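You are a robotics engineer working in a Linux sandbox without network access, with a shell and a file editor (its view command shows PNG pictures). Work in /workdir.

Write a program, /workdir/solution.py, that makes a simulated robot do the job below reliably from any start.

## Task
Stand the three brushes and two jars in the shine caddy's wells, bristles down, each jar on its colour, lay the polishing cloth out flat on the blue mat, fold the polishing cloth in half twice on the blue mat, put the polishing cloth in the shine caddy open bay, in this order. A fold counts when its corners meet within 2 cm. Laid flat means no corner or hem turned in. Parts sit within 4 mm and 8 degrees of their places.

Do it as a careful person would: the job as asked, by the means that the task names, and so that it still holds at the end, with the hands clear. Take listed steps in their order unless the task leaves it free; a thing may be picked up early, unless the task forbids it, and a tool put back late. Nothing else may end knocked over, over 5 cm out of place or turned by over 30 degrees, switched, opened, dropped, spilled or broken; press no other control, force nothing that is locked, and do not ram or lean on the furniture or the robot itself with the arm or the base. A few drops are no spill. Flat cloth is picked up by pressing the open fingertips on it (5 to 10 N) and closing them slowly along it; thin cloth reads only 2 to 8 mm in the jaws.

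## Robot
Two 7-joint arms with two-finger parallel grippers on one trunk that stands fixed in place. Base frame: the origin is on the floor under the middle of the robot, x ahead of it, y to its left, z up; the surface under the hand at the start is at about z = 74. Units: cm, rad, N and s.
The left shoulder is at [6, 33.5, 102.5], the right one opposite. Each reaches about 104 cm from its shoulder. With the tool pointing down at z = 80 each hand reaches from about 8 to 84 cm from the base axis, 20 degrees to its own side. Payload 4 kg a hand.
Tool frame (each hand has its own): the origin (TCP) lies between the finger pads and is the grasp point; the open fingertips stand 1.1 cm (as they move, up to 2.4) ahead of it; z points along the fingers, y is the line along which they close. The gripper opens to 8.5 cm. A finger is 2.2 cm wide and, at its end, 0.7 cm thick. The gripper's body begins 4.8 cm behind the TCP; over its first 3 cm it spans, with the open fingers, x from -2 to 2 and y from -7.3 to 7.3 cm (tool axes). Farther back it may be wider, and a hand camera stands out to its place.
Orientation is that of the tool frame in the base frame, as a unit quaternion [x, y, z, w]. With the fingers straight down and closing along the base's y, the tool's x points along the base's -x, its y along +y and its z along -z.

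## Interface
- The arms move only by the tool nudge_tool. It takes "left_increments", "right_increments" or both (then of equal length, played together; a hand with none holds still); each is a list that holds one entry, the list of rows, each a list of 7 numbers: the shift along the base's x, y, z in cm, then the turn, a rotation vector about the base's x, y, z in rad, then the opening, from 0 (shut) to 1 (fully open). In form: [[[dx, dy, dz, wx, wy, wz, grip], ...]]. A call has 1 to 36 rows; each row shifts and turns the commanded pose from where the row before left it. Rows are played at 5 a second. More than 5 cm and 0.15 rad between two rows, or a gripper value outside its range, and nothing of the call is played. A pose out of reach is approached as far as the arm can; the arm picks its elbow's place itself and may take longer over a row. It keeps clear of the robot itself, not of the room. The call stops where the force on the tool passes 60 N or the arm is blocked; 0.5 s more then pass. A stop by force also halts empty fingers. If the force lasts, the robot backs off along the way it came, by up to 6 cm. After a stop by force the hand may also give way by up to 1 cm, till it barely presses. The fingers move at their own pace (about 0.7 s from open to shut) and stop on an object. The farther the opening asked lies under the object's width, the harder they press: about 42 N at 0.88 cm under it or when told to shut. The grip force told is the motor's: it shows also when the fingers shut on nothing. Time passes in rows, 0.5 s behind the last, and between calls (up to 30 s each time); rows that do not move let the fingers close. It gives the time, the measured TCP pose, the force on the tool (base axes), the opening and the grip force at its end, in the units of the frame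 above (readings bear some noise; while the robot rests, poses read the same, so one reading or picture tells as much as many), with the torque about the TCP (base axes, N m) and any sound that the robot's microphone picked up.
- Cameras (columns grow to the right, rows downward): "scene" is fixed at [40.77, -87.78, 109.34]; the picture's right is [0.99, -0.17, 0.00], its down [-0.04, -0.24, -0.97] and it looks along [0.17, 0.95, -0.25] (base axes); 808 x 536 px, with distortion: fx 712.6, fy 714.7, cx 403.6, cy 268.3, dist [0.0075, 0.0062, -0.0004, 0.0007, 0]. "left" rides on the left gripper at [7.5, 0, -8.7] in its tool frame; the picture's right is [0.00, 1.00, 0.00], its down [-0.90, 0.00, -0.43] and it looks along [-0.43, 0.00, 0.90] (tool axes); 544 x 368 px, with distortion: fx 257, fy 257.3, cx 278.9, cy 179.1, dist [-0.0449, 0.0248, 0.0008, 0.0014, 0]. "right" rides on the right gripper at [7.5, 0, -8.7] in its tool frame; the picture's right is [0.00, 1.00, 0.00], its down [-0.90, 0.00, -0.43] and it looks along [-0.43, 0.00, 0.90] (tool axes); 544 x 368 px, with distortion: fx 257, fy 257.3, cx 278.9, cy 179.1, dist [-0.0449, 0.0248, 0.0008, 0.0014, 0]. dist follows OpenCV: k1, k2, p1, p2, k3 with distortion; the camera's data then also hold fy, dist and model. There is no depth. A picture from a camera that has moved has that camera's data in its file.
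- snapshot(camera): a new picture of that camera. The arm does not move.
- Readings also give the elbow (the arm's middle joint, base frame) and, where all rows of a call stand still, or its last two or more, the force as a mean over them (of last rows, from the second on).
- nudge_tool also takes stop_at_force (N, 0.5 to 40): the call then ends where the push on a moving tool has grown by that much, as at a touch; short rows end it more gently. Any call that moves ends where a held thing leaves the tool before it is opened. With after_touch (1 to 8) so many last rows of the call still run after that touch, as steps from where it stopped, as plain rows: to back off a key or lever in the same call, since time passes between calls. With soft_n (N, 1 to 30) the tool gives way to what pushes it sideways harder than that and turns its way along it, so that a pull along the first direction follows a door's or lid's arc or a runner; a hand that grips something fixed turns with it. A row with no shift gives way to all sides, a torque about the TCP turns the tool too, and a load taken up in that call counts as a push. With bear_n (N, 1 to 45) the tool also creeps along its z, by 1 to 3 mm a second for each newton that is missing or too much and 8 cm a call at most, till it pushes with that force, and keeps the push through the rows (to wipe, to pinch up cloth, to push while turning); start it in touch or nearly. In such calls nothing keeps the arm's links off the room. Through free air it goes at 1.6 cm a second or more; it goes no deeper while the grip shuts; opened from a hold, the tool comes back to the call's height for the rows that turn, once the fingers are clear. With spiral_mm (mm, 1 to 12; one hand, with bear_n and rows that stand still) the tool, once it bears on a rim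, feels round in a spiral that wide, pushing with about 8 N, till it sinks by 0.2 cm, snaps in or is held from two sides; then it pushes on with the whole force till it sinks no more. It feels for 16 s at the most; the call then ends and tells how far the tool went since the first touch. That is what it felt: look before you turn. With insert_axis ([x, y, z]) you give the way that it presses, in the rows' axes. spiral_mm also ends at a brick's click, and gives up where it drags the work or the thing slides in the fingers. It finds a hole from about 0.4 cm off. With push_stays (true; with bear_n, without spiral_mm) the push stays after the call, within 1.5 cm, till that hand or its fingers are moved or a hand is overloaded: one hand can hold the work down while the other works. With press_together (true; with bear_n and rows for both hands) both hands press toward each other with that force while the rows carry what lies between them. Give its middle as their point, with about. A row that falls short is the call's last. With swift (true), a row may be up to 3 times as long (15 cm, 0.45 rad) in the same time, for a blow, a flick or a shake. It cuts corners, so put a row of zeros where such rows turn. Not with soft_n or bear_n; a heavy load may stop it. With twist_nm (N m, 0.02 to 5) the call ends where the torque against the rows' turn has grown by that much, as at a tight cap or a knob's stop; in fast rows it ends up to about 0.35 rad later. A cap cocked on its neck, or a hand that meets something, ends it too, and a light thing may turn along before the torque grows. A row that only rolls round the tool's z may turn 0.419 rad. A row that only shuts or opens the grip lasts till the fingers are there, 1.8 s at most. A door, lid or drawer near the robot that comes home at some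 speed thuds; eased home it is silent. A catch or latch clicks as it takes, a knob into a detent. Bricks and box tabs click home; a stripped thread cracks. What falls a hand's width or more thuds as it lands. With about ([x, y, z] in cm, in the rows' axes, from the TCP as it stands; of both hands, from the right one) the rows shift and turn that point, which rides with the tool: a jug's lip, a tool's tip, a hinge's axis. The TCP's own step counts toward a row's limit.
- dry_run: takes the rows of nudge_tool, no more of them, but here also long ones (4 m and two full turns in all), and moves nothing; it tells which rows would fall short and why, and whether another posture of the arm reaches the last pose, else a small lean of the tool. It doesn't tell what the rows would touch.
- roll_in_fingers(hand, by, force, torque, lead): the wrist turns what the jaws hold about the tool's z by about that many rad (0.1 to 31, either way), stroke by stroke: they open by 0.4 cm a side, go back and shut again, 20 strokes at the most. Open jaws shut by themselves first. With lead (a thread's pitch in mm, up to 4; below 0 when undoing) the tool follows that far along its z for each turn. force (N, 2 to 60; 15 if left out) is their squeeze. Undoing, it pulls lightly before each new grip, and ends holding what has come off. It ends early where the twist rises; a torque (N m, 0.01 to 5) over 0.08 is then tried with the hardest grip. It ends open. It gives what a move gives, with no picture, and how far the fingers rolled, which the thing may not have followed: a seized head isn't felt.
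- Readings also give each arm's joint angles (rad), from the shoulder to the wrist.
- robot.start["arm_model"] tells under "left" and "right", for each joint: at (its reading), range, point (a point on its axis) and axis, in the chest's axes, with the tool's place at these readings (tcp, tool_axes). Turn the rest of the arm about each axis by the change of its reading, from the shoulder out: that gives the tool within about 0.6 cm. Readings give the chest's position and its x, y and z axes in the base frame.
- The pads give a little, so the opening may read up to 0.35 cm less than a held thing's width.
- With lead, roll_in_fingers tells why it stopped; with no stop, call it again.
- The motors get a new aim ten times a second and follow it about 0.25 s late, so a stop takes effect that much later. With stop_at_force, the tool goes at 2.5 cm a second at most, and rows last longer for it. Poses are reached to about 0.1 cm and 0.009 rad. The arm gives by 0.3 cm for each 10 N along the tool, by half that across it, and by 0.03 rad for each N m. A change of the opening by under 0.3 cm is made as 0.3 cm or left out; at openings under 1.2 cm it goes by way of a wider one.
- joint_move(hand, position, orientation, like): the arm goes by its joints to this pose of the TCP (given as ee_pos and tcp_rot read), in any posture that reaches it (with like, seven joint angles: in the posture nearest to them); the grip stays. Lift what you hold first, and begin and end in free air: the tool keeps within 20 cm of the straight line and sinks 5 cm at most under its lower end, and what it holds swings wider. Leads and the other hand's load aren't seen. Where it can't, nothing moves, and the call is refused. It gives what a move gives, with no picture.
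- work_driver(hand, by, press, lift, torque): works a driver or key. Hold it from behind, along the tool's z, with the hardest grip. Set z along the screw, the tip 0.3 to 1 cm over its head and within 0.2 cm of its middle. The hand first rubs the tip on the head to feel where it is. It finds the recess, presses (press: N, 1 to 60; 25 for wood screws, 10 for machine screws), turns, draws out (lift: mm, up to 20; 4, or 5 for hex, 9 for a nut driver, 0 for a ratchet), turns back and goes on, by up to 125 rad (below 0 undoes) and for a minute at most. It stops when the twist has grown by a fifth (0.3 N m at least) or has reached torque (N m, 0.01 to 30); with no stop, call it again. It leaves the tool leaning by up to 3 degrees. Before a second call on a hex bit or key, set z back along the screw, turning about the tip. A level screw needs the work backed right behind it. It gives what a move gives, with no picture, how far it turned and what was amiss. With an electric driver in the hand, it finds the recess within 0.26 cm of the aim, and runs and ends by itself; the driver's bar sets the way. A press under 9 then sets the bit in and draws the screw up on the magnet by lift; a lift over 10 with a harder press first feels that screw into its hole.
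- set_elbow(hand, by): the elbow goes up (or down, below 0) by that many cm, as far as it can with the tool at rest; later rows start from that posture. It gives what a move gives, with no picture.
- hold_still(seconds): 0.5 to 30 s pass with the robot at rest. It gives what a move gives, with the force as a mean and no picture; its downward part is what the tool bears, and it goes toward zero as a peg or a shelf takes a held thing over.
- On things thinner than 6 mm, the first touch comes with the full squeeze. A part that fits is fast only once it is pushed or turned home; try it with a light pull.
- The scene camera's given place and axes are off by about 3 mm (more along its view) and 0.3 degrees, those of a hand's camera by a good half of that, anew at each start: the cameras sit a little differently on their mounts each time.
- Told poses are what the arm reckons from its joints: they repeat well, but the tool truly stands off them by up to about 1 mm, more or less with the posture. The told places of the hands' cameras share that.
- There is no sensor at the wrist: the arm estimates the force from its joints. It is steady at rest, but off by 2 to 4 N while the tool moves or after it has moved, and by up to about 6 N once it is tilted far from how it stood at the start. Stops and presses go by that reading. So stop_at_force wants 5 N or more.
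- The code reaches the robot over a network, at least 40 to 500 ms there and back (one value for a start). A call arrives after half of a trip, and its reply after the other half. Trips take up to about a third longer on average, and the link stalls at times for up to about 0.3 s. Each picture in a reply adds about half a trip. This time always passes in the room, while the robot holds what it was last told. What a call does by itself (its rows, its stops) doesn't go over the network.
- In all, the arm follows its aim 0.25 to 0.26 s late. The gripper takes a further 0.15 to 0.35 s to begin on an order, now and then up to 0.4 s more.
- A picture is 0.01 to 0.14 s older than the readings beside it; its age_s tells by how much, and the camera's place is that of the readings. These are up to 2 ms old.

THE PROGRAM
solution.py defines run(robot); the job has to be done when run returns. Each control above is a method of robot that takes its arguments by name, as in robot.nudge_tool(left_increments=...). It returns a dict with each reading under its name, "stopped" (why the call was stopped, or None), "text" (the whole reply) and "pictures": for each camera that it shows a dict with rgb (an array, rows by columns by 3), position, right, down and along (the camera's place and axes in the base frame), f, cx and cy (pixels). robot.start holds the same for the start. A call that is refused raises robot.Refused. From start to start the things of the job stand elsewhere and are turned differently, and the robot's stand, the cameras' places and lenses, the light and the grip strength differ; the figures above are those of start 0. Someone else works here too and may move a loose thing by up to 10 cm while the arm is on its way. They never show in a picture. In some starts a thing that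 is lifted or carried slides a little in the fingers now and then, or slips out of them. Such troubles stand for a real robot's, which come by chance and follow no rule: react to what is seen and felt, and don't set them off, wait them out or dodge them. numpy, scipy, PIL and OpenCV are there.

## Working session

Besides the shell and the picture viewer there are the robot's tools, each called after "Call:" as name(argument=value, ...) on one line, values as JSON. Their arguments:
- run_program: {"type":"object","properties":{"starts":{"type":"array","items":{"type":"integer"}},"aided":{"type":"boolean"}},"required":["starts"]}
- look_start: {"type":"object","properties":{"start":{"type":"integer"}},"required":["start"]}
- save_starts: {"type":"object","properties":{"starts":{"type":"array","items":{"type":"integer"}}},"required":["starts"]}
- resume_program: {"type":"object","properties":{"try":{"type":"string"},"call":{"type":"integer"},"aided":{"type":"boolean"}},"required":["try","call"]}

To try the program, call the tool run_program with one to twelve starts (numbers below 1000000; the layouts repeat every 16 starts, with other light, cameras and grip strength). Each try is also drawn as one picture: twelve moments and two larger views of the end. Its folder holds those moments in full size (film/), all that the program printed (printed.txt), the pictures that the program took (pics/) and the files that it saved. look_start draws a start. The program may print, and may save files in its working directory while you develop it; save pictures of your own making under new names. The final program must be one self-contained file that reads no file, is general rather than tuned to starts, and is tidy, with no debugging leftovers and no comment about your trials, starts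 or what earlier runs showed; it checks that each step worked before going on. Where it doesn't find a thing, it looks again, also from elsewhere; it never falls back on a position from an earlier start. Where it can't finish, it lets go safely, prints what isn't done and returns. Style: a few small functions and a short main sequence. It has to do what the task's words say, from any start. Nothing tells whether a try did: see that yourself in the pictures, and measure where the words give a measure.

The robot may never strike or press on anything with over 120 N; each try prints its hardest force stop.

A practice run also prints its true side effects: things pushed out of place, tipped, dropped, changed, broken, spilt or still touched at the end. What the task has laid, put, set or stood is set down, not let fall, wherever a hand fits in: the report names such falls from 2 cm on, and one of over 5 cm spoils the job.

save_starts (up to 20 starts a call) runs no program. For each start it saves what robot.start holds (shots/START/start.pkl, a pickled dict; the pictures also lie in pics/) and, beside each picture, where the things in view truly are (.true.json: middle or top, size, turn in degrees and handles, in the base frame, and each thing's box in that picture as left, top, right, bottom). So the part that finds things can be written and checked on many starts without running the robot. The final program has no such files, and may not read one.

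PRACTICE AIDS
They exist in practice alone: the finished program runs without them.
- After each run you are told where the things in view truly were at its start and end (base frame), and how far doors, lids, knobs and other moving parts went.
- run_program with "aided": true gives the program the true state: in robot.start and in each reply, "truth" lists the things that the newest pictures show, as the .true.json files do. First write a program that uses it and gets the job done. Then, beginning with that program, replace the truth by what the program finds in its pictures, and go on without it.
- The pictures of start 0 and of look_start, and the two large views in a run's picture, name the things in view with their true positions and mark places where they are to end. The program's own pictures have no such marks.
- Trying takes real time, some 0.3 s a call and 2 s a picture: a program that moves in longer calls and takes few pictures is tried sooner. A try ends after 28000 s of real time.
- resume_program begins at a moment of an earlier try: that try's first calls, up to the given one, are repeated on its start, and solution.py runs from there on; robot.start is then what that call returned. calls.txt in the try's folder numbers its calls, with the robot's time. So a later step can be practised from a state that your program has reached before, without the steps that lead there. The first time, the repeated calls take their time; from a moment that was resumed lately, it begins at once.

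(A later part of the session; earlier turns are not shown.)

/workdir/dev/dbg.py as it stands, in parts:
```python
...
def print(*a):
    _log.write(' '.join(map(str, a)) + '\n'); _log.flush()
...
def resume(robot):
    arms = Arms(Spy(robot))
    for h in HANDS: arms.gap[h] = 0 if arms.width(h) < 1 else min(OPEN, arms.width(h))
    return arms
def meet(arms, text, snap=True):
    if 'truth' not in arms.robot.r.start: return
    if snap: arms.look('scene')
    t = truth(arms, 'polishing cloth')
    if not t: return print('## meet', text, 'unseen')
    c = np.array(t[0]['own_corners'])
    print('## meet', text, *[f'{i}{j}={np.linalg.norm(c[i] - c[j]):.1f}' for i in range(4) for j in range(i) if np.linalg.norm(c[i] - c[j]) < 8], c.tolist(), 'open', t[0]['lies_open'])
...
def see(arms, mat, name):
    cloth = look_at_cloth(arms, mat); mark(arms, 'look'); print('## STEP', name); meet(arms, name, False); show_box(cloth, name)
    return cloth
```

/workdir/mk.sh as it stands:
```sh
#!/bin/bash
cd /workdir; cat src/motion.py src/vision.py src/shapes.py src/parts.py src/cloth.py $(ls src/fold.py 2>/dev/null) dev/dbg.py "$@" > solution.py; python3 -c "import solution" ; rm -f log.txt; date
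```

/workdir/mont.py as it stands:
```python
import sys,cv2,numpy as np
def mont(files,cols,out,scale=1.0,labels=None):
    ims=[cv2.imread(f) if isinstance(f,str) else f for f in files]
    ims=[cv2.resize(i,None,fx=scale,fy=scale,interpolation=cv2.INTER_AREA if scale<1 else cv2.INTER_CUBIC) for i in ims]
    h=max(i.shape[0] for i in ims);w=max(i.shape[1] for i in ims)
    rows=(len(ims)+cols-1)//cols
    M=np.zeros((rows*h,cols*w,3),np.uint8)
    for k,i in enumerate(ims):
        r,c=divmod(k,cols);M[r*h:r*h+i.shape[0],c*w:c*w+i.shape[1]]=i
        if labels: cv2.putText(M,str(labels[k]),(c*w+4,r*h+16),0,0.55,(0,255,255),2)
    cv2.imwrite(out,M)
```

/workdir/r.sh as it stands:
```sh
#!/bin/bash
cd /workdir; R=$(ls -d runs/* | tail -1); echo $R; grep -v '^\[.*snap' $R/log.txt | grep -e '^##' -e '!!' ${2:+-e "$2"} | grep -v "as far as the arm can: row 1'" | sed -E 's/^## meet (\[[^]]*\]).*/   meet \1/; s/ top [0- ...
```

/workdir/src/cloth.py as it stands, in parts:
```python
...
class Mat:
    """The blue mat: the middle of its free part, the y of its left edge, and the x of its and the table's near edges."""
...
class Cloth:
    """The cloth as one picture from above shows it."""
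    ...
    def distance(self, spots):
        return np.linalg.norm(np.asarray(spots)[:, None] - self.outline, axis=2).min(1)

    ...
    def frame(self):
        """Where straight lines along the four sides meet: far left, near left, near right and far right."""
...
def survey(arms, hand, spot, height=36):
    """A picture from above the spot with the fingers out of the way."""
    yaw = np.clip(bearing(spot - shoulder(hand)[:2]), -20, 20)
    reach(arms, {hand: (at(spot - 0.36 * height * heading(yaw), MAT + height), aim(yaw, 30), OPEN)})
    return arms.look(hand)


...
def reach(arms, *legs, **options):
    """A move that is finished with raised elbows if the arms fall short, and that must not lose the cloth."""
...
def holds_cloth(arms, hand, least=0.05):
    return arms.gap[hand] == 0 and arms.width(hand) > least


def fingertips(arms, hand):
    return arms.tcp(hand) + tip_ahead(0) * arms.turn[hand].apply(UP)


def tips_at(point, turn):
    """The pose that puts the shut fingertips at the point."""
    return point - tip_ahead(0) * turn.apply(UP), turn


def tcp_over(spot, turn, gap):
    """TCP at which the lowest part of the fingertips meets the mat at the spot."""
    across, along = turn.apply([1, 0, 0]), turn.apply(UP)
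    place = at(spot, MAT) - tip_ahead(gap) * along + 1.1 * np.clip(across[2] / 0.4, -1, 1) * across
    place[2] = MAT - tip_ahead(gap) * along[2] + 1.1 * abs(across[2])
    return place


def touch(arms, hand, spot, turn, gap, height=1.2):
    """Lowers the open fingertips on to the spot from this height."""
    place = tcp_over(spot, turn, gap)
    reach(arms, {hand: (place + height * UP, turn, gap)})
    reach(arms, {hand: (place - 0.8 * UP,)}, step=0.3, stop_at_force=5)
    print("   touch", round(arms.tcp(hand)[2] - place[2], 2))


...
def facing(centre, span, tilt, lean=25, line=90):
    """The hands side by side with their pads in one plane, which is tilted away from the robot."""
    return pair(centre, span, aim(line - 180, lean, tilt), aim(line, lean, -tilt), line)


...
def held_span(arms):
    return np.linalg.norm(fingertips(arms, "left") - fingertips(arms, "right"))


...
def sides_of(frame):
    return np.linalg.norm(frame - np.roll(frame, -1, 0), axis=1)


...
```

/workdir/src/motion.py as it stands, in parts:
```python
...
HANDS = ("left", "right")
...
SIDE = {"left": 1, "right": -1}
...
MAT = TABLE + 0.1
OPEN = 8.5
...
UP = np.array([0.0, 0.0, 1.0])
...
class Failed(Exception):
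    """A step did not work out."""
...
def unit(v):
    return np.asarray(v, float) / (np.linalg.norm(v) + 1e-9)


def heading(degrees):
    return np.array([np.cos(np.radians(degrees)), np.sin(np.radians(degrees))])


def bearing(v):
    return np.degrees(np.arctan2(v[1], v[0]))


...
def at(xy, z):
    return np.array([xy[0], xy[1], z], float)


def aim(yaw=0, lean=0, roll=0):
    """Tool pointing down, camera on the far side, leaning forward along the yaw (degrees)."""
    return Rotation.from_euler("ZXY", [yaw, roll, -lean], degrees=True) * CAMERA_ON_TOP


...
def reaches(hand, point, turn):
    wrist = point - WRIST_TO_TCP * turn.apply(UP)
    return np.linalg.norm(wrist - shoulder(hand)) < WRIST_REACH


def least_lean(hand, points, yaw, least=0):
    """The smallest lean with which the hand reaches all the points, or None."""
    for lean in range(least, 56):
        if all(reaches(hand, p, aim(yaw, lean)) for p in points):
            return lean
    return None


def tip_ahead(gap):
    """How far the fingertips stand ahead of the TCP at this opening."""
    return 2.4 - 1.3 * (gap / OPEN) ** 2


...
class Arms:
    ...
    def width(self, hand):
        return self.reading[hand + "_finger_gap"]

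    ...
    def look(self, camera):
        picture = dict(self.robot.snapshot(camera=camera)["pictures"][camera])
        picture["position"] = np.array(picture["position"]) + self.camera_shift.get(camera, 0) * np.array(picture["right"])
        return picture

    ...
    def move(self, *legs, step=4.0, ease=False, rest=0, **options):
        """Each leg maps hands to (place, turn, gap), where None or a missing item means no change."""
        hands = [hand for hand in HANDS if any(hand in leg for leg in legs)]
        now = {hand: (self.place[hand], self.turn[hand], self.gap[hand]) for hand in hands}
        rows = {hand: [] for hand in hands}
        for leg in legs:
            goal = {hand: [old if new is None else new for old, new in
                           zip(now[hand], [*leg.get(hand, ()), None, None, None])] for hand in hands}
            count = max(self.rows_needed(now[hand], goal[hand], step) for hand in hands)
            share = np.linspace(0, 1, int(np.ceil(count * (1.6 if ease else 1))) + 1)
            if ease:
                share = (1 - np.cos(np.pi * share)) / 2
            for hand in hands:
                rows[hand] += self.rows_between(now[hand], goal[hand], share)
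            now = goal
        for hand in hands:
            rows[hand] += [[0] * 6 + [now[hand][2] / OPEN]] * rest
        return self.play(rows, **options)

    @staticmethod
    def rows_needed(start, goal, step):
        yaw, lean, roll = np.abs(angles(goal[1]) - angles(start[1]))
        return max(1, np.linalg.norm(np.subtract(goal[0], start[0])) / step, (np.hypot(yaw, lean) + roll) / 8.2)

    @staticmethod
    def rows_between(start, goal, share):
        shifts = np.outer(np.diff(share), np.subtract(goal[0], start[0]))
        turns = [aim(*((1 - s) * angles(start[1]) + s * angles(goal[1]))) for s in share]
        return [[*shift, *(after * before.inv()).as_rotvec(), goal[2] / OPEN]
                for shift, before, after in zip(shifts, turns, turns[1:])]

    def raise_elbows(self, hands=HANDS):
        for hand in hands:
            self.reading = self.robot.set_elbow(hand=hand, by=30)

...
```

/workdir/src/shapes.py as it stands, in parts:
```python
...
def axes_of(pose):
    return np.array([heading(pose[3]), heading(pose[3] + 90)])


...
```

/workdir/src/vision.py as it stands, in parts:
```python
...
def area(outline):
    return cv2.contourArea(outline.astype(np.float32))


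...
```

```bash
cd /workdir; cat runs/071_start11/log.txt | cut -c1-170 | tail -28; tail -32 runs/071_start11/calls.txt | cut -c1-100; grep '## w' runs/072_start11/log.txt
```

```text
[19] t=271.1/93 l p=[68.55, 2.92, 80.82] a=[0, 15, 0] f=[2.2, 0.2, -1.4] gap=7.04 e=[38, 20, 126] q=[0.4, 1.0, -0.2, 1.1, 0.4, 0.9, -0.7] r p=[49.96, -27.04, 101.98] a=[3
[20] t=272.0/94 l p=[68.55, 2.92, 77.03] a=[0, 15, 0] f=[1.4, 0.3, -0.8] gap=7.04 e=[39, 19, 124] q=[0.4, 1.0, -0.2, 1.1, 0.4, 0.8, -0.8]
[21] t=273.8/95 STOP l p=[68.53, 2.88, 75.99] a=[0, 15, 0] f=[0.2, 0.6, 0.8] gap=7.04 e=[40, 19, 123] q=[0.4, 1.1, -0.2, 1.1, 0.4, 0.8, -0.8]
   touch 0.14
[22] t=275.8/98 l p=[64.2, 2.94, 76.26] a=[0, 15, 0] f=[3.4, 0.3, -0.6] gap=7.04 e=[37, 18, 126] q=[0.5, 1.0, -0.2, 1.3, 0.4, 0.7, -0.8]
[23] t=276.9/100 l p=[65.17, 2.87, 84.27] a=[0, 15, 0] f=[0.6, -0.3, -1.3] gap=7.04 e=[36, 20, 130] q=[0.4, 0.9, -0.2, 1.2, 0.4, 0.8, -0.8]
[24] t=277.7/101 r p=[49.96, -27.03, 101.97] a=[30, 30, 0] f=[-0.1, -1.2, -0.4] gap=8.48 e=[9, -37, 144] q=[-0.7, 0.1, -0.7, 2.0, -0.3, 0.6, 0.8]
[25] t=279.6/102 l p=[58.68, 7.55, 110.11] a=[-20, 30, 0] f=[0.2, 0.4, -0.3] gap=8.52 e=[19, 31, 142] q=[0.2, 0.3, -0.4, 1.5, 0.3, 0.9, -0.3]
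[26] snap left
[27] snap scene
## look {} [[48.4, 8.8, 74.8], [48.6, 9.2, 74.8], [48.9, 9.4, 74.9], [48.5, 8.8, 74.5]] open 0.25 top 76.2 edges [0.4 0.4 0.8 0.3]
## STEP pushed
## meet pushed 10=0.4 20=0.8 21=0.4 30=0.3 31=0.5 32=0.8 [[48.4, 8.8, 74.8], [48.6, 9.2, 74.8], [48.9, 9.4, 74.9], [48.5, 8.8, 74.5]] open 0.25
## box pushed [56.7  3. ] [15.7 13.2 16.1 12.9] [0.3 0.3 0.3 0.3] [13.4 16.1] 209
[28] t=285.2/107 l p=[48.96, 12.34, 84.02] a=[-91, 47, 65] f=[2.0, 2.9, 1.9] gap=7.52 e=[41, 50, 118] q=[-0.4, 1.2, -0.4, 2.5, 0.8, -1.2, 1.9] r p=[49.66, -6.31, 85.68] a
   !! ['right hand out of reach, approached as far as the arm can: row 19 (row 19: joint 4 at its end (1 is at the shoulder); sh']
[29] t=286.6/107
   !! ['left hand out of reach, approached as far as the arm can: row 1']
[30] t=287.4/108
   !! ['right hand out of reach, approached as far as the arm can: row 1']
[31] t=289.4/109 l p=[47.01, 9.45, 74.21] a=[-89, 49, 76] f=[1.6, 1.7, 2.4] gap=7.52 e=[47, 40, 102] q=[-0.2, 1.6, -0.2, 2.3, 0.9, -1.7, 2.1] r p=[46.78, -3.3, 74.24] a=[
[32] snap right
[33] snap left
[34] t=292.1/114 l p=[46.24, 9.37, 76.51] a=[-89, 49, 76] f=[0.6, 0.6, 1.1] gap=2.24 e=[47, 40, 103] q=[-0.2, 1.6, -0.2, 2.4, 0.9, -1.7, 2.1] r p=[45.99, -3.34, 76.57] a=
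[35] t=293.3/117 l p=[46.92, 9.47, 76.62] a=[-89, 49, 76] f=[0.8, 0.3, -0.1] gap=2.24 e=[47, 40, 104] q=[-0.2, 1.5, -0.2, 2.4, 0.9, -1.7, 2.1] r p=[46.7, -3.33, 76.72] a=
[36] snap right
[37] snap left
[38] t=294.6/123 l p=[46.76, 9.43, 75.83] a=[-89, 49, 76] f=[1.2, 0.8, 2.1] gap=0.0 e=[47, 40, 103] q=[-0.2, 1.6, -0.2, 2.3, 0.9, -1.7, 2.1] r p=[46.51, -3.35, 75.83] a=[
132 238.4 s nudge_tool
133 238.4 s snapshot
134 240.2 s nudge_tool
135 241.6 s nudge_tool
136 243.9 s nudge_tool
137 245.6 s nudge_tool
138 254.2 s joint_move
139 265.2 s joint_move
140 266.4 s nudge_tool
141 268.6 s nudge_tool
142 268.6 s snapshot
143 268.8 s snapshot
144 271.1 s nudge_tool
145 272.0 s nudge_tool
146 273.8 s nudge_tool
147 275.8 s nudge_tool
148 276.9 s nudge_tool
149 277.7 s nudge_tool
150 279.6 s nudge_tool
151 279.6 s snapshot
152 279.8 s snapshot
153 285.2 s nudge_tool
154 286.6 s set_elbow
155 287.4 s set_elbow
156 289.4 s nudge_tool
157 289.4 s snapshot
158 289.5 s snapshot
159 292.1 s nudge_tool
160 293.3 s nudge_tool
161 293.3 s snapshot
162 293.4 s snapshot
163 294.6 s nudge_tool
## w l 0.48
## w r 0.4
## w l 0.4
## w r 0.44
```

```bash
cd /workdir; cat > dev/e39.py <<'EOF'
def rim_near(cloth, spot, outward, half=1.5):
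    depth, aside = ((cloth.rims - spot) @ axes_of([0, 0, 0, bearing(outward)]).T).T
    depth = depth[(np.abs(aside) < half) & (np.abs(depth) < 3)]
    if not len(depth):
        raise Failed("the cloth's edge is not where it was")
    return spot + np.median(depth) * outward

def take_crease(arms, mat, cloth, gap=3.6, depth=2.2, roll=5):
    far_left, far_right = cloth.frame()[[0, 3]]
    leftward = unit(far_left - far_right)
    inward = heading(bearing(leftward) + 90)
    spots = {"left": far_left - 1.2 * leftward, "right": far_right + 1.2 * leftward}
    turns = {hand: aim(bearing(-SIDE[hand] * leftward), 30, -roll * SIDE[hand]) for hand in HANDS}
    reach(arms, {hand: (tcp_over(spots[hand], turns[hand], 6) + at(3 * SIDE[hand] * leftward, 5), turns[hand], 6) for hand in HANDS})
    for hand in HANDS:
        crease = rim_near(Cloth(arms.look(hand), mat, MAT + 0.7), spots[hand], -inward)
        print('## crease', crease - spots[hand])
        touch(arms, hand, crease + (depth - gap / 2) * inward, turns[hand], gap, 3)
    places = {hand: arms.place[hand] - 0.15 * UP for hand in HANDS}
    def closing(g, shift):
        return {hand: (places[hand] + at(shift * inward, 0) + (tip_ahead(gap) - tip_ahead(g)) * turns[hand].apply(UP) * (g > 0), None, g) for hand in HANDS}
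    arms.move(*[closing(g, (gap - g) / 2) for g in np.linspace(gap, 1.4, 6)], closing(0, gap / 2 - 0.25), rest=2)
    print("## w", arms.width('left'), arms.width('right'))
    reach(arms, {hand: (arms.place[hand] + 0.5 * UP,) for hand in HANDS})
    meet(arms, 'scooped'); arms.look('left'); arms.look('right')

def transfer(arms, mat, cloth, **kw):
    take_crease(arms, mat, cloth, **kw)
    span = held_span(arms)
    x, y, _ = (fingertips(arms, 'left') + fingertips(arms, 'right')) / 2
    def pose(x, h, tilt): return facing(np.array([x, y, MAT + h]), span, tilt, 30)
    reach(arms, pose(x - 2, 8, 0), pose(x - 10, 17, 0), pose(mat.edge - 3, 20, 0), step=2, rest=3)
    meet(arms, 'hang3')
    reach(arms, pose(mat.edge - 3, 7, 0), pose(mat.edge + 5, 5, 0), pose(mat.edge + 16, 3.5, 5), pose(mat.edge + 21, 1.5, 10), step=1.5, rest=1)
    meet(arms, 'down3')
    arms.move({hand: (None, None, 2.6) for hand in HANDS}, rest=1)
    reach(arms, pose(mat.edge + 23, 4.5, 10), step=1)
    reach(arms, {hand: (arms.place[hand] + [-4, 6 * SIDE[hand], 12],) for hand in HANDS})
    return see(arms, mat, 'moved')

def run(robot):
    arms = resume(robot)
    mat = Mat([71, 3.2], 20.8, 52.8, 49.1)
    arms.camera_shift = {'left': 0.08, 'right': 0.02}
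    cloth = see(arms, mat, 'f2')
    cloth = transfer(arms, mat, cloth)
    cloth = transfer(arms, mat, cloth)
EOF
./mk.sh dev/e39.py
```

```text
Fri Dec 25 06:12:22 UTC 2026
```

Call:
resume_program(try="071_start11", call=143, aided=true)

```text
start 11: the program ran to its end; ended at 343 s after 50 calls; force stops 0; side effects: none; picture: runs/079_start11/film.png
truly, at the start (base frame, cm): black cream jar middle [65.2, -23.6, 76.9], turned 0.0 degrees; brown cream jar middle [57.4, -23.6, 76.9], turned 0.0 degrees; dauber brush middle [71.8, -23.3, 78.7], turned -90.0 degrees; dauber brush middle [71.8, -31.3, 78.7], turned -90.0 degrees; shine brush middle [61.2, -31.3, 76.8], turned 0.0 degrees; polishing cloth middle [78.1, -6.7, 76.0], its own corners [[73.6, 1.4, 74.2], [69.3, -7.6, 74.5], [84.9, -9.7, 74.2], [84.1, 0.9, 74.3]], 24% lying open; blue mat top [70.8, 3.0, 74.1], turned -90.0 degrees; shine caddy open bay top [64.3, -27.3, 74.8], turned 0.0 degrees; navy cream jar middle [57.3, 26.3, 76.1], turned -90.0 degrees; thumb nut middle [55.8, -41.2, 74.7], turned -90.0 degrees; suede brush middle [68.3, 26.3, 76.0], turned -2.0 degrees; spacer middle [55.8, -46.8, 75.7], turned -90.0 degrees; thumb nut middle [62.0, -41.2, 74.7], turned -90.0 degrees; spacer middle [62.0, -46.8, 75.7], turned -90.0 degrees; sole brush middle [56.3, -56.5, 76.0], turned -88.0 degrees; thumb nut middle [68.2, -41.2, 74.7], turned -90.0 degrees
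truly, at the end (base frame, cm): black cream jar middle [65.2, -23.6, 76.9], turned 0.0 degrees; brown cream jar middle [57.4, -23.6, 76.9], turned 0.0 degrees; dauber brush middle [71.8, -23.3, 78.7], turned -90.0 degrees; dauber brush middle [71.8, -31.3, 78.7], turned -90.0 degrees; shine brush middle [61.2, -31.3, 76.8], turned 0.0 degrees; polishing cloth middle [63.4, 3.6, 74.5], its own corners [[54.3, 9.3, 75.1], [56.8, 9.9, 74.8], [58.2, 10.7, 74.6], [54.6, 9.2, 74.9]], 29% lying open; blue mat top [70.8, 3.0, 74.1], turned -90.0 degrees; shine caddy open bay top [64.3, -27.3, 74.8], turned 0.0 degrees; thumb nut middle [55.8, -41.2, 74.7], turned -90.0 degrees; thumb nut middle [62.0, -41.2, 74.7], turned -90.0 degrees; spacer middle [55.8, -46.8, 75.7], turned -90.0 degrees; spacer middle [62.0, -46.8, 75.7], turned -90.0 degrees; thumb nut middle [68.2, -41.2, 74.7], turned -90.0 degrees; shine caddy middle [71.0, -27.3, 75.4], turned 0.0 degrees; spacer middle [68.2, -46.8, 75.7], turned -90.0 degrees; navy cream jar middle [57.3, 26.3, 76.1], turned -90.0 degrees
truly, parts that move: brown carton back top flap turns from 90 (shut) to 0 (open) degrees: 0 at the start, 0 to 0 on the way, 0 at the end; brown carton right wall turns from 90 (shut) to 0 (open) degrees: 2 at the start, 2 to 2 on the way, 2 at the end; brown carton right top flap turns from 90 (shut) to 0 (open) degrees: -0 at the start, -0 to -0 on the way, -0 at the end
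```

```bash
cd /workdir; ./r.sh 30; ls runs/079_start11/pics | tail -30 | tr '\n' ' '; cat dev/pm.py
```

```text
runs/079_start11
## look {} [[48.7, 8.9, 74.8], [49.0, 9.3, 74.8], [49.4, 9.5, 74.9], [48.8, 8.9, 74.5]] open 0.26 edges [0.5 0.5 0.9 0.3]
## STEP f2
## meet f2 10=0.5 20=0.9 21=0.5 30=0.3 31=0.5 32=0.9 [[48.7, 8.9, 74.8], [49.0, 9.3, 74.8], [49.4, 9.5, 74.9], [48.8, 8.9, 74.5]] open 0.26
## box f2 [57.  3.] [16.4 13.1 16.1 13. ] [0.4 0.4 0.2 0.2] [13.4 16.4] 212
## crease [-0.57  0.01]
## crease [-0.47  0.01]
## w 0.52 0.84
## meet scooped 10=0.6 20=1.7 21=1.1 30=0.2 31=0.6 32=1.7 [[48.3, 8.8, 74.8], [48.7, 9.3, 74.8], [49.7, 9.8, 74.9], [48.4, 8.8, 74.6]] open 0.24
## meet hang3 10=3.0 20=4.2 21=1.3 30=0.7 31=2.6 32=3.8 [[46.2, 6.4, 76.7], [45.0, 8.0, 78.9], [44.9, 8.8, 79.9], [46.5, 6.6, 77.3]] open 0.06
## meet down3 10=2.5 20=3.1 21=0.7 30=0.8 31=1.7 32=2.4 [[54.2, 7.1, 75.0], [56.0, 8.8, 74.7], [56.6, 9.1, 74.7], [54.8, 7.6, 74.9]] open 0.26
## look {} [[54.2, 7.1, 75.0], [56.0, 8.8, 74.7], [56.6, 9.1, 74.7], [54.8, 7.6, 74.9]] open 0.28 edges [2.5 0.7 2.4 0.8]
## STEP moved
## meet moved 10=2.5 20=3.1 21=0.7 30=0.8 31=1.7 32=2.4 [[54.2, 7.1, 75.0], [56.0, 8.8, 74.7], [56.6, 9.1, 74.7], [54.8, 7.6, 74.9]] open 0.28
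## box moved [63.7  2.5] [17.4 14.1 16.4 12.8] [0.4 1.6 0.3 0.3] [14.  17.4] 224
## crease [-0.85 -0.02]
## crease [-0.56 -0.01]
## w 0.48 0.36
## meet scooped 10=2.7 20=4.0 21=1.4 30=0.7 31=2.0 32=3.4 [[54.2, 7.3, 75.0], [56.2, 9.0, 74.6], [57.3, 9.8, 74.4], [54.8, 7.6, 74.8]] open 0.26
## meet hang3 10=2.8 20=4.8 21=2.1 30=0.5 31=2.7 32=4.8 [[46.1, 9.1, 77.2], [45.1, 9.6, 79.8], [44.8, 10.8, 81.5], [46.3, 8.7, 77.5]] open 0.05
## meet down3 10=2.6 20=4.2 21=1.6 30=0.4 31=2.3 32=3.9 [[54.3, 9.3, 75.1], [56.8, 9.9, 74.8], [58.2, 10.7, 74.6], [54.6, 9.2, 74.9]] open 0.26
## look {} [[54.3, 9.3, 75.1], [56.8, 9.9, 74.8], [58.2, 10.7, 74.6], [54.6, 9.2, 74.9]] open 0.29 edges [2.6 1.6 3.9 0.4]
## STEP moved
## meet moved 10=2.6 20=4.2 21=1.6 30=0.4 31=2.3 32=3.9 [[54.3, 9.3, 75.1], [56.8, 9.9, 74.8], [58.2, 10.7, 74.6], [54.6, 9.2, 74.9]] open 0.29
## box moved [63.4  3.5] [17.7 14.4 17.6 12.7] [0.2 1.7 0.3 0.3] [14.  17.8] 233
196_left.json 196_left.png 197_right.json 197_right.png 199_scene.json 199_scene.png 201_scene.json 201_scene.png 207_left.json 207_left.png 208_scene.json 208_scene.png 210_left.json 210_left.png 213_right.json 213_right.png 218_scene.json 218_scene.png 219_left.json 219_left.png 220_right.json 220_right.png 222_scene.json 222_scene.png 224_scene.json 224_scene.png 230_left.json 230_left.png 231_scene.json 231_scene.png """python3 dev/pm.py RUNDIR first count cols [x0 y0 w]: montage of a run's pictures; scene pictures cropped."""
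import sys,glob,cv2,os
sys.path[:0]=['.','dev']
from mont import *
R=glob.glob('runs/'+sys.argv[1]+'*')[0]
fs=sorted([f for f in glob.glob(R+'/pics/*.png') if '000_' not in f],key=lambda x:int(os.path.basename(x).split('_')[0]))
a,n,cols=map(int,sys.argv[2:5]); x0,y0,w=map(int,sys.argv[5:8]) if len(sys.argv)>5 else (330,230,300)
fs=fs[a:][:n]
ims=[]
for f in fs:
    im=cv2.imread(f)
    if 'scene' in f: im=im[y0:y0+w*368//544,x0:x0+w]
    ims.append(cv2.resize(im,(480,325),interpolation=cv2.INTER_CUBIC))
mont(ims,cols,'v/a.png',1.0,[os.path.basename(f) for f in fs])
```

```bash
cd /workdir; for r in $(ls -d runs/05[5-9]* runs/060* runs/03[5-9]* runs/04[0-5]*); do echo "$(basename $r): $(grep -E '^## (meet|fold|laid|f1)' $r/log.txt | sed -E 's/\[\[.*//; s/## meet //' | grep -v -e round -e ironed -e look| tr '\n' ';' | cut -c1-200)"; done | grep -v ': $' | head -30; grep -n -A22 'def fold' dev/fold_v1.py | head -70; grep -n 'def \|"""' dev/fold_v[234].py | cut -c1-170
```

```text
036_start4: [('10', 0.8), ('32', 0.6)] (55.3, -0.6, 74.9], [55.8, 0.0, 74.8], [55.9, 24.8, 74.2], [55.4, 24.5, 74.4);
037_start4: [('10', 0.8), ('32', 0.6)] (55.3, -0.6, 74.9], [55.8, 0.0, 74.8], [55.9, 24.8, 74.2], [55.4, 24.5, 74.4);[('31', 6.4)] (58.8, -6.2, 97.7], [59.9, -1.4, 82.2], [64.1, 3.9, 74.2], [60.6, -4.9, 76.9);[('
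038_start4: [('10', 0.8), ('32', 0.6)] (55.3, -0.6, 74.9], [55.8, 0.0, 74.8], [55.9, 24.8, 74.2], [55.4, 24.5, 74.4);[] (57.0, 0.6, 101.5], [73.4, 3.4, 89.9], [64.2, 6.8, 74.2], [55.7, 3.6, 80.0);[] (57.0, 23.6, 
040_start4: [('10', 0.8), ('32', 0.6)] (55.3, -0.6, 74.9], [55.8, 0.0, 74.8], [55.9, 24.8, 74.2], [55.4, 24.5, 74.4);[] (55.2, 6.3, 100.8], [70.6, 2.9, 89.9], [63.7, 7.9, 74.2], [56.2, 7.0, 78.4);[] (55.2, 29.3, 
041_start4: [('10', 3.1), ('32', 3.4)] (52.3, -1.3, 78.4], [52.3, 0.9, 76.2], [53.8, 25.4, 77.1], [51.0, 23.6, 77.9);## laid {'l': (3, 14.4), 'r': (0, 14.0)} ;[('10', 2.9), ('32', 1.8)] (56.9, -1.3, 74.7], [54.6,
042_start4: [('10', 2.1), ('20', 2.2), ('21', 1.3), ('30', 2.3), ('31', 1.5), ('32', 1.9)] (57.5, 11.9, 74.2], [55.6, 10.9, 74.2], [55.4, 12.0, 74.9], [56.3, 10.4, 75.4);[('10', 2.1), ('20', 2.2), ('21', 1.4), ('
043_start4: [('10', 2.1), ('20', 2.2), ('21', 1.3), ('30', 2.3), ('31', 1.5), ('32', 1.9)] (57.5, 11.9, 74.2], [55.6, 10.9, 74.2], [55.4, 12.0, 74.9], [56.3, 10.4, 75.4);[('10', 2.3), ('20', 2.7), ('21', 1.6), ('
045_start4: [('10', 0.8), ('32', 0.6)] (55.3, -0.6, 74.9], [55.8, 0.0, 74.8], [55.9, 24.8, 74.2], [55.4, 24.5, 74.4);[('10', 0.4), ('20', 1.7), ('21', 1.6), ('30', 2.4), ('31', 2.1), ('32', 1.3)] (55.7, 14.9, 77.
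056_start6: start 10=2.6 20=3.0 21=1.3 30=2.7 31=2.4 32=1.5 ;gripped 10=2.5 20=3.1 21=1.3 30=2.6 31=2.2 32=1.4 ;hanging 10=3.3 20=4.4 21=2.2 30=3.7 31=4.2 32=3.5 ;laid 10=3.7 20=4.3 21=3.2 30=4.6 31=5.4 32=2.6 ;m
057_start8: start ;patted ;
058_start8: start ;patted ;hang1 21=3.2 30=2.4 ;f1 21=1.9 30=1.5 ;took2 21=2.0 30=1.8 ;hang2 10=2.4 20=3.0 21=3.2 30=2.2 31=2.2 32=1.0 ;laid 10=2.1 20=2.5 21=2.5 30=1.9 31=2.4 32=0.7 ;opened 10=2.0 20=2.6 21=2.5 
059_start8: start ;hang1 21=3.3 30=2.7 ;f1 21=2.1 30=1.1 ;took2 21=2.4 30=1.4 ;hang2 10=3.7 20=2.3 21=3.5 30=2.0 31=3.0 32=0.6 ;f2 10=2.8 20=1.4 21=3.2 30=1.3 31=3.5 32=0.7 ;patted 10=3.1 20=1.6 21=3.2 30=1.5 31=
060_start8: start ;hang1 21=3.2 30=2.6 ;f1 21=2.0 30=1.0 ;hems 21=2.0 30=1.0 ;hems 21=1.1 30=1.1 ;hems 21=1.0 30=1.2 ;hems 21=0.9 30=1.2 ;took2 21=2.5 30=1.1 ;hang2 10=1.4 32=1.9 ;f2 10=0.9 20=7.1 21=7.8 30=7.8 3
11:def fold_across(arms, mat, cloth):
12-    """Lifts the flat cloth by the middles of its long edges and lays it down doubled, the crease on the far side."""
13-    far_left, near_left, near_right, far_right = cloth.frame()
14-    spots = {"left": (far_left + near_left) / 2, "right": (far_right + near_right) / 2}
15-    across = unit(spots["left"] - spots["right"])
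16-    spots = {hand: spots[hand] - 1.5 * SIDE[hand] * across - [0.2, 0] for hand in HANDS}
17-    turns = {hand: aim(bearing(-SIDE[hand] * across), 25) for hand in HANDS}
18-    reach(arms, {hand: (tcp_over(spots[hand], turns[hand], 3.2) + 8 * UP, turns[hand], 3.2) for hand in HANDS})
19-    arms.raise_elbows()
20-    for hand in HANDS:
21-        if not any(pinch(arms, hand, spots[hand], turns[hand], 3.2, press, least=0.145) for press in (0.25, 0.4)):
22-            raise Failed("the cloth's edge could not be pinched")
23-    span = held_span(arms)
24-
25-    def at_mat(ahead, height, tilt):
26-        return facing(mat.above(ahead, 0, height), span, tilt)
27-
28-    reach(arms, at_mat(-5, 18, 0), step=2)
29-    reach(arms, at_mat(-18.3, 18, -10), ease=True, rest=5, step=1.5)
30-    meet(arms, "hang1")
31-    reach(arms, at_mat(-17.3, 15.3, -10), at_mat(-9.3, 8, -15), at_mat(-2.8, 3.2, -5), at_mat(-0.5, 1.8, -2), step=1.5)
32-    let_go(arms, HANDS, 2.5)
33-
--
78:def fold_along(arms, mat, cloth):
79-    """Lifts the doubled cloth by its middle line and lays it down in four, the new crease on the right."""
80-    far_left, near_left, near_right, far_right = cloth.frame()
81-    hem = near_hem(arms, mat, (near_left + near_right) / 2 + [0, 0.3])
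82-    arms.raise_elbows()
83-    bare_lower_layer(arms, hem)
84-    hem = near_hem(arms, mat, hem)
85-    pose = take_line(arms, mat, hem + [0.3, 0], (far_left + far_right) / 2 + [-1.6, 0.3], 3.2)
86-    y = mat.middle[1]
87-    reach(arms, pose(y, 14, 15), step=2)
88-    reach(arms, pose(y + 8, 14, 18), ease=True, rest=5, step=1.5)
89-    meet(arms, "hang2")
90-    reach(arms, pose(y + 7, 11.5, 20), pose(y + 3, 9.8, 20), pose(y - 2.5, 5, 22), pose(y - 6.5, 2.3, 22), pose(y - 8.5, 1.3, 22), step=1.5)
91-    let_go_of_line(arms)
92-
93-
94-def put_away(arms, mat, cloth, caddy):
95-    """Lifts the folded cloth by its second crease and draws it into the bay, corners first."""
96-    far_left, near_left, near_right, far_right = cloth.frame()
97-    hem = near_hem(arms, mat, near_right + [0, 2.0])
98-    arms.raise_elbows()
99-    pose = take_line(arms, mat, hem + [0.3, 0], far_right + [-1.6, 2.0], 2.8)
100-    y = hem[1]
dev/fold_v2.py:5:def show_box(cloth, what):
dev/fold_v2.py:11:def fold_lengthwise(arms, mat, cloth):
dev/fold_v2.py:12:    """Lifts the flat cloth by the middles of its short edges and lays it down doubled, the crease on the right."""
dev/fold_v2.py:28:    def line(aside, height):
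dev/fold_v2.py:40:def rim_near(cloth, spot, outward, half=1.5):
dev/fold_v2.py:41:    """The point of the outline that lies level with the spot."""
dev/fold_v2.py:49:def best_path(gains, cost):
dev/fold_v2.py:50:    """The column to take in each row so that the gains less the costs of changing column are greatest."""
dev/fold_v2.py:63:def look_at_hems(arms, mat, cloth):
dev/fold_v2.py:64:    """The doubled cloth from close by, points along its left outline and how far inside them the upper hem shows."""
dev/fold_v2.py:82:def slide(arms, spot, shift):
dev/fold_v2.py:83:    """Slides the uppermost layer of the cloth along with a fingertip."""
dev/fold_v2.py:92:def match_hems(arms, mat, cloth):
dev/fold_v2.py:93:    """Smooths the upper layer's corners out to the lower ones; the cloth and the width of the lower layer's bare strip."""
dev/fold_v2.py:104:def take_both_hems(arms, hem, inward, strip):
dev/fold_v2.py:105:    """Raises a ridge in the lower layer's bare strip, then pinches it farther in, where the upper layer lies over it."""
dev/fold_v2.py:120:def lay_packet(arms, place, yaw):
dev/fold_v2.py:121:    """Lets the cloth hang from the crease held and draws it towards the robot until the crease lies at the place."""
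dev/fold_v2.py:124:    def pose(ahead, height, tilt):
dev/fold_v2.py:137:def fold_crosswise(arms, mat, cloth, strip):
dev/fold_v2.py:138:    """Lifts the doubled cloth by its middle line and lays it down in four, the new crease towards the robot."""
dev/fold_v2.py:153:def press_stack(arms, cloth, floor):
dev/fold_v2.py:154:    """Pats down the corner of the folded cloth at which its four corners lie."""
dev/fold_v2.py:160:def take_crease(arms, hand, crease, inward, turn):
dev/fold_v2.py:161:    """Pins all layers with one fingertip and sweeps their crease up against it with the other."""
dev/fold_v2.py:170:def take_packet(arms, mat, cloth):
dev/fold_v2.py:171:    """Takes the folded cloth by the two ends of its near crease."""
dev/fold_v3.py:5:def show_box(cloth, what):
dev/fold_v3.py:11:def fold_lengthwise(arms, mat, cloth):
dev/fold_v3.py:12:    """Lifts the flat cloth by the middles of its short edges and lays it down doubled, the crease on the right."""
dev/fold_v3.py:28:    def line(aside, height):
dev/fold_v3.py:40:def rim_near(cloth, spot, outward, half=1.5):
dev/fold_v3.py:41:    """The point of the outline that lies level with the spot."""
dev/fold_v3.py:49:def best_path(gains, cost):
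dev/fold_v3.py:50:    """The column to take in each row so that the gains less the costs of changing column are greatest."""
dev/fold_v3.py:63:def look_at_hems(arms, mat, cloth):
dev/fold_v3.py:64:    """The doubled cloth from close by, points along its left outline and how far inside them the upper hem shows."""
dev/fold_v3.py:84:def slide(arms, spot, shift):
dev/fold_v3.py:85:    """Slides the uppermost layer of the cloth along with a fingertip."""
dev/fold_v3.py:94:def match_hems(arms, mat, cloth):
dev/fold_v3.py:95:    """Smooths the upper layer's corners out to the lower ones; the cloth and the width of the lower layer's bare strip."""
dev/fold_v3.py:106:def take_both_hems(arms, hem, inward, strip):
dev/fold_v3.py:107:    """Raises a ridge in the lower layer's bare strip, then pinches it farther in, where the upper layer lies over it."""
dev/fold_v3.py:122:def lay_packet(arms, place, yaw):
dev/fold_v3.py:123:    """Lets the cloth hang from the crease held and draws it towards the robot until the crease lies at the place."""
dev/fold_v3.py:126:    def pose(ahead, height, tilt):
dev/fold_v3.py:139:def fold_crosswise(arms, mat, cloth, strip):
dev/fold_v3.py:140:    """Lifts the doubled cloth by its middle line and lays it down in four, the new crease towards the robot."""
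dev/fold_v3.py:155:def press_stack(arms, cloth, floor):
dev/fold_v3.py:156:    """Pats down the corner of the folded cloth at which its four corners lie."""
dev/fold_v3.py:162:def take_crease(arms, hand, crease, inward, turn):
dev/fold_v3.py:163:    """Pins all layers with one fingertip and sweeps their crease up against it with the other."""
dev/fold_v3.py:172:def take_packet(arms, mat, cloth):
dev/fold_v3.py:173:    """Takes the folded cloth by the two ends of its near crease."""
dev/fold_v4.py:5:def show_box(cloth, what):
dev/fold_v4.py:11:def fold_lengthwise(arms, mat, cloth):
dev/fold_v4.py:12:    """Lifts the flat cloth by the middles of its short edges and lays it down doubled, the crease on the right."""
dev/fold_v4.py:28:    def line(aside, height):
dev/fold_v4.py:40:def rim_near(cloth, spot, outward, half=1.5):
dev/fold_v4.py:41:    """The point of the outline that lies level with the spot."""
dev/fold_v4.py:49:def look_at_hems(arms, mat, hem, inward):
dev/fold_v4.py:50:    """Where the doubled cloth's outline passes the spot, and how far inside it the upper layer's hem shows."""
dev/fold_v4.py:63:def pinch_layers(arms, hand, edge, inward, lean, depth, meanwhile):
dev/fold_v4.py:64:    """Raises a ridge at the very edge of the cloth, then pinches it farther in; True if the fingers hold it."""
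dev/fold_v4.py:77:def take_both_hems(arms, mat, hem, crease):
dev/fold_v4.py:78:    """The right hand draws the upper layer back a little, so that the left one gets hold of the lower layer too."""
dev/fold_v4.py:96:def lay_packet(arms, place, yaw, path):
dev/fold_v4.py:97:    """Lets the cloth hang from the crease held and draws it along a path of (ahead, height, tilt) to the place."""
dev/fold_v4.py:100:    def pose(ahead, height, least):
dev/fold_v4.py:112:def leave_packet(arms):
dev/fold_v4.py:118:def fold_crosswise(arms, mat, cloth):
dev/fold_v4.py:119:    """Lifts the doubled cloth by its middle line and lays it down in four, the new crease towards the robot."""
dev/fold_v4.py:139:def take_crease(arms, hand, crease, inward, turn):
dev/fold_v4.py:140:    """Pins all layers with one fingertip and sweeps their crease up against it with the other."""
dev/fold_v4.py:149:def take_packet(arms, mat, cloth):
dev/fold_v4.py:150:    """Takes the folded cloth by the two ends of its near crease."""
```

```bash
cd /workdir; cat > dev/an3.py <<'EOF'
import re,glob,sys,ast
import numpy as np
sys.path.insert(0,'.')
from solution import aim, UP
rows=[]
for r in sorted(glob.glob('runs/06[13]*')):
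    pose={}; kind=None
    for l in open(r+'/log.txt'):
        for h,p,a in re.findall(r' ([lr]) p=(\[[^\]]*\]) a=(\[[^\]]*\])',l): pose[h]=(np.array(eval(p)),eval(a))
        if l.startswith('## took'): kind=l.split()[2]
        if l.startswith('## hanging') and kind in('side','near') and '[[' in l:
            c=np.array(eval(l[l.index('[['):l.index(']]')+2]))
            out=[]
            for h in 'lr':
                p,a=pose[h]; R=aim(*a); tip=p+2.4*R.apply(UP)
                k=np.argmin(np.linalg.norm(c-tip,axis=1)); out.append(R.inv().apply(c[k]-tip).round(1).tolist())
            print(r[5:],kind,out)
EOF
python3 dev/an3.py | head -50
```

```text
061_start0 side [[-0.1, 0.1, 0.4], [-1.8, -0.0, -0.7]]
061_start0 near [[-1.2, 0.0, -1.1], [-0.6, 0.1, -1.4]]
061_start12 side [[0.7, -0.1, 1.8], [-1.9, -0.0, -0.8]]
061_start12 near [[-1.2, 1.7, 0.1], [-1.1, -0.0, -1.5]]
061_start12 side [[0.5, -0.0, -0.0], [-2.5, 0.5, 0.2]]
061_start13 side [[0.1, 0.8, 0.8], [-2.0, 0.2, -0.8]]
061_start13 near [[-2.0, 0.7, -0.5], [-1.5, 0.0, -1.3]]
061_start2 side [[0.8, 0.1, 0.7], [-1.6, 0.0, -1.4]]
061_start2 near [[-2.0, 0.6, -0.5], [-2.4, -0.1, -0.6]]
061_start3 side [[-0.2, -0.8, 1.2], [-1.9, -0.0, -0.8]]
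061_start4 side [[-0.1, -0.4, 0.9], [-2.3, -0.8, -1.4]]
061_start4 side [[0.6, 0.0, -0.1], [-2.2, -0.0, -0.0]]
061_start5 near [[-2.3, 0.1, -0.5], [-1.3, -0.0, -0.8]]
061_start5 side [[0.2, 0.4, 1.4], [-1.3, 1.0, 0.5]]
061_start5 side [[0.3, -0.1, 0.7], [-2.3, -0.1, -0.6]]
061_start5 near [[-0.4, -0.0, -2.1], [-1.8, 0.1, -1.0]]
061_start6 side [[1.1, -0.0, 0.1], [-1.8, -0.0, -0.4]]
061_start6 side [[0.2, -1.0, 0.9], [-1.2, 0.0, -1.1]]
061_start6 near [[-1.9, 0.3, -0.9], [-0.8, -0.0, -1.5]]
061_start7 side [[0.6, -0.1, 0.8], [-2.3, -0.0, -0.7]]
061_start7 side [[1.0, -0.0, 0.3], [-2.2, -0.0, -0.9]]
061_start7 near [[-2.3, 1.6, -0.7], [-1.1, -0.0, -1.2]]
061_start7 side [[0.7, -0.1, 1.3], [-2.1, 0.0, -0.7]]
061_start8 side [[-0.4, 1.0, 1.6], [-2.1, -0.1, -0.5]]
061_start8 near [[-1.2, 1.3, 0.4], [-1.4, 0.3, -0.4]]
061_start8 side [[-0.1, 0.6, 0.8], [-2.0, 0.6, -0.1]]
061_start9 side [[0.0, 0.7, 0.8], [-0.2, 2.1, -1.0]]
061_start9 side [[0.1, -0.1, 0.0], [-1.9, -0.7, -0.8]]
061_start9 side [[1.3, 0.0, 0.1], [-1.9, -0.0, -0.8]]
063_start10 side [[0.5, 0.2, 0.8], [-1.9, 0.0, -0.3]]
063_start11 side [[-0.4, -0.0, 1.0], [-1.9, -0.1, -0.8]]
063_start12 side [[-0.8, -1.4, 2.0], [-1.9, -1.1, -0.6]]
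063_start12 side [[0.4, -1.6, 1.2], [-2.6, -1.5, 0.2]]
063_start12 side [[-0.2, -0.3, 1.5], [-1.4, -0.0, -0.1]]
063_start13 side [[1.0, -1.2, 0.7], [-1.5, -0.0, -1.5]]
063_start13 side [[1.0, -0.0, -1.5], [-2.3, 0.0, -1.0]]
063_start14 near [[-2.4, -0.0, -0.4], [-2.7, -0.2, 0.8]]
063_start14 side [[-0.2, -0.0, -1.7], [-1.9, -1.3, -1.2]]
063_start2 side [[0.4, -0.1, 0.2], [-2.2, 0.8, -0.5]]
063_start3 side [[-0.7, -0.9, 1.2], [-2.4, -0.1, -0.4]]
063_start4 side [[1.0, -0.0, 0.7], [-1.2, -0.1, -1.3]]
063_start5 side [[0.4, 0.9, 0.7], [-2.0, 0.0, -1.6]]
063_start6 side [[0.8, -0.1, 0.6], [-2.6, -0.4, 0.5]]
063_start6 side [[-1.0, -1.6, 1.1], [-2.0, 0.0, -0.9]]
063_start6 near [[-2.5, 1.5, 0.2], [-1.7, -0.1, -1.0]]
063_start7 near [[-2.4, 0.0, -0.5], [-1.8, -0.6, 1.1]]
063_start7 side [[0.9, -0.0, 0.2], [-2.3, 0.2, -0.2]]
063_start8 near [[-0.2, 0.3, 0.2], [-1.7, 0.2, -1.3]]
063_start8 side [[0.1, 0.7, 0.9], [-1.3, -0.2, -0.7]]
```

```bash
cd /workdir; cp src/fold.py dev/fold_v7.py; cp src/cloth.py dev/cloth_v10.py
python3 - <<'EOF'
p='src/motion.py'; s=open(p).read()
old=s[s.index('    @staticmethod\n    def rows_needed'):s.index('    def raise_elbows')]
new='''    @staticmethod
    def change(start, goal):
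        """The shift and the turn that lead from one pose to another."""
        return np.r_[np.subtract(goal[0], start[0]), (goal[1] * start[1].inv()).as_rotvec()]

'''
s=s.replace(old,new)
old=s[s.index("            count = max(self.rows_needed"):s.index("            now = goal")]
new='''            changes = {hand: self.change(now[hand], goal[hand]) for hand in hands}
            count = max(max(1, np.linalg.norm(c[:3]) / step, np.linalg.norm(c[3:]) / 0.143) for c in changes.values())
            share = np.linspace(0, 1, int(np.ceil(count * (1.6 if ease else 1))) + 1)
            if ease:
                share = (1 - np.cos(np.pi * share)) / 2
            for hand in hands:
                rows[hand] += [[*part * changes[hand], goal[hand][2] / OPEN] for part in np.diff(share)]
'''
s=s.replace(old,new)
open(p,'w').write(s)
EOF
cat > src/fold.py <<'EOF'


# ---------------------------------------------------------------- folding the cloth and putting it away

OVERHANG = 1.7
GRIP_DEPTH = 2.0


def show_box(cloth, what):
    frame = cloth.frame()
    print("## box", what, frame.mean(0).round(1), sides_of(frame).round(1), cloth.distance(frame).round(1), np.round(sorted(cv2.minAreaRect(cloth.outline.astype(np.float32))[1]), 1), round(area(cloth.outline)), frame[1:3].round(1).tolist())


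def slide(arms, spot, shift, by=0):
    """Presses the left hand's open fingertips on the flat cloth and takes it along by a shift and a turn."""
    lean = least_lean("left", [at(spot, MAT + 8), at(spot + shift, MAT + 8)], 0, 5)
    reach(arms, {"left": (tcp_over(spot, aim(-by / 2, lean), 8) + 5 * UP, aim(-by / 2, lean), 8)})
    touch(arms, "left", spot, aim(-by / 2, lean), 8, 2.5)
    start = arms.place["left"] - 0.25 * UP
    reach(arms, {"left": (start,)}, {"left": (start + at(shift, -0.05), aim(by / 2, lean))}, step=0.6, rest=1)
    reach(arms, {"left": (arms.place["left"] + 6 * UP,)})


def near_end(arms, mat, y):
    """The frame of the cloth as seen from above its near end."""
    return Cloth(survey(arms, "left", np.array([mat.edge + 10, y])), mat, MAT + 0.15).frame()


def slide_to_edge(arms, mat, frame):
    """Slides the flat cloth till its near hem juts evenly over the table's edge; its frame."""
    for _ in range(4):
        near, far = frame[1:3].mean(0), frame[[0, 3]].mean(0)
        shift, askew = mat.edge - OVERHANG - near[0], bearing(frame[1] - frame[2]) - 90
        print("## overhang", (mat.edge - frame[1:3, 0]).round(2))
        if abs(shift) < 0.4 and abs(askew) < 2.5:
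            return frame
        if shift < -0.4:
            slide(arms, near + 3.8 * unit(far - near), np.array([shift - 0.2, 24 * np.radians(askew)]), -askew)
        else:
            slide(arms, far + 3.8 * unit(near - far), np.array([shift + 0.2 if abs(askew) < 2.5 else 4, 0]))
        frame = near_end(arms, mat, near[1])
        meet(arms, "slid")
    raise Failed("the cloth could not be slid to the table's edge")


def holding_end(width, middle, height, tilt, yaw=0, gap=None, apart=0, hands=HANDS):
    """The hands at the corners of the cloth's end, their pads in one plane that is tilted away from the robot."""
    along = at(np.sin(np.radians(tilt)) * heading(yaw), -np.cos(np.radians(tilt)))
    poses = {}
    for hand, inset, back, lean in (("left", 1.9, 0.4, 48), ("right", 1.4, 0, np.clip(40 - 1.4 * width, 5, 22))):
        tips = at(middle + SIDE[hand] * (width / 2 - inset + apart) * heading(yaw + 90), MAT + height) - back * along
        poses[hand] = (*tips_at(tips, aim(yaw - 90 * SIDE[hand], lean, tilt * SIDE[hand])), gap)
    return {hand: poses[hand] for hand in hands}


def take_end(arms, mat, frame, thickness, hands=HANDS):
    """Takes all layers of the end that juts over the table's edge by their faces; the width and the y of that end."""
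    left, right = frame[1:3]
    width, y, yaw = np.linalg.norm(left - right), (left[1] + right[1]) / 2, np.clip(bearing(left - right) - 90, -3, 3)
    depth = (left[0] + right[0]) / 2 + GRIP_DEPTH - mat.edge

    def pose(ahead, height, tilt=76, gap=None, apart=0):
        return holding_end(width, np.array([mat.edge + ahead, y]), height, tilt, yaw, gap, apart, hands)

    arms.raise_elbows(hands)
    reach(arms, pose(5, 18, 35, 7.5, 2), pose(1, 5.5, 55), pose(-1.6, 2.0, 66), step=3)
    reach(arms, pose(-2.0, -0.3), pose(0.3, -0.3), pose(0.3, 1.3), pose(-0.1, 3.0), step=1.2)
    reach(arms, pose(-0.2, 2.5, gap=5), pose(-0.5, 2.0, gap=2.4), rest=2, step=1)
    reach(arms, pose(depth + 0.2, 2.2), rest=1, step=0.5)
    for hand in hands: arms.look(hand)
    arms.move(pose(depth, 1.4, gap=0), rest=2)
    print("## w", arms.width("left"), arms.width("right"))
    meet(arms, "gripped")
    if not all(holds_cloth(arms, hand, thickness) for hand in hands):
        arms.move(pose(depth, 1.8, gap=2.4), rest=2)
        reach(arms, pose(-2.5, 3, 55), pose(2, 18, 20, apart=4), step=2)
        raise Failed("the fingers did not get all layers")
    return width, y


def leave_end(arms, width, middle, height, tilt, yaw=0):
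    """Opens the fingers a little and draws them back off the cloth's end."""
    arms.move({hand: (None, None, 1.6) for hand in HANDS}, rest=1)
    back = middle - 3.5 * np.sin(np.radians(tilt + 10)) * heading(yaw)
    reach(arms, holding_end(width, back, height + 2.2, tilt, yaw), step=1)
    reach(arms, holding_end(width, back + 4 * heading(yaw), 16, 15, yaw, apart=4))


def lying_end(cloth, limit, width):
    """The middle of the end that lies nearer to the robot than the limit, and the way into the cloth from there."""
    rim = cloth.outline[cloth.outline[:, 0] < limit]
    if len(rim) < 100 or abs(np.ptp(rim[:, 1]) - width) > 3:
        raise Failed("the cloth's lower end is not in sight")
    left, right = (rim[np.argmax(rim @ [-1, side])] for side in (1, -1))
    return (left + right) / 2, np.clip(bearing(left - right) - 90, -10, 10)


def fold_across(arms, mat, frame):
    """Draws the cloth's far hem up over the table's edge till only a little juts out, and lays the near hem on it."""
    width, y = take_end(arms, mat, frame, 0.1)
    y = np.clip(9, mat.middle[1] - 2, mat.left - 13.5)

    def pose(ahead, height, tilt):
        poses = (holding_end(width, np.array([mat.edge + ahead, y]), height, tilt + more) for more in range(40))
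        return next(pose for pose in poses if all(reaches(hand, *pose[hand][:2]) for hand in HANDS))

    reach(arms, {hand: (arms.place[hand] + [2, 0, 4],) for hand in HANDS}, pose(4, 20, 30), pose(-2.7, 34, 10), step=2, rest=3)
    meet(arms, "hang")
    reach(arms, pose(-2.7, 26, 10), pose(5, 23, 5), pose(12, 20, 5), step=1.5)
    for ahead in np.arange(17, 23, 0.75):
        reach(arms, pose(ahead, 15.5, 8), step=1, rest=1)
        picture = arms.look("left")
        try:
            end, yaw = lying_end(Cloth(picture, mat, MAT - 0.3), mat.edge + 4, width)
            print("## end", ahead, (mat.edge - end[0]).round(2), end[1].round(2), round(yaw, 1))
        except Failed: print("## no end")
        meet(arms, "comb")
EOF
cat > dev/e40.py <<'EOF'
def run(robot):
    arms = resume(robot)
    mat = Mat([71, 3.2], 20.8, 52.8, 49.1)
    arms.camera_shift = {'left': 0.08, 'right': 0.02}
    cloth = see(arms, mat, 'flat')
    fold_across(arms, mat, slide_to_edge(arms, mat, cloth.frame()))
EOF
./mk.sh dev/e40.py
```

```text
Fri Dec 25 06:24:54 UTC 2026
```

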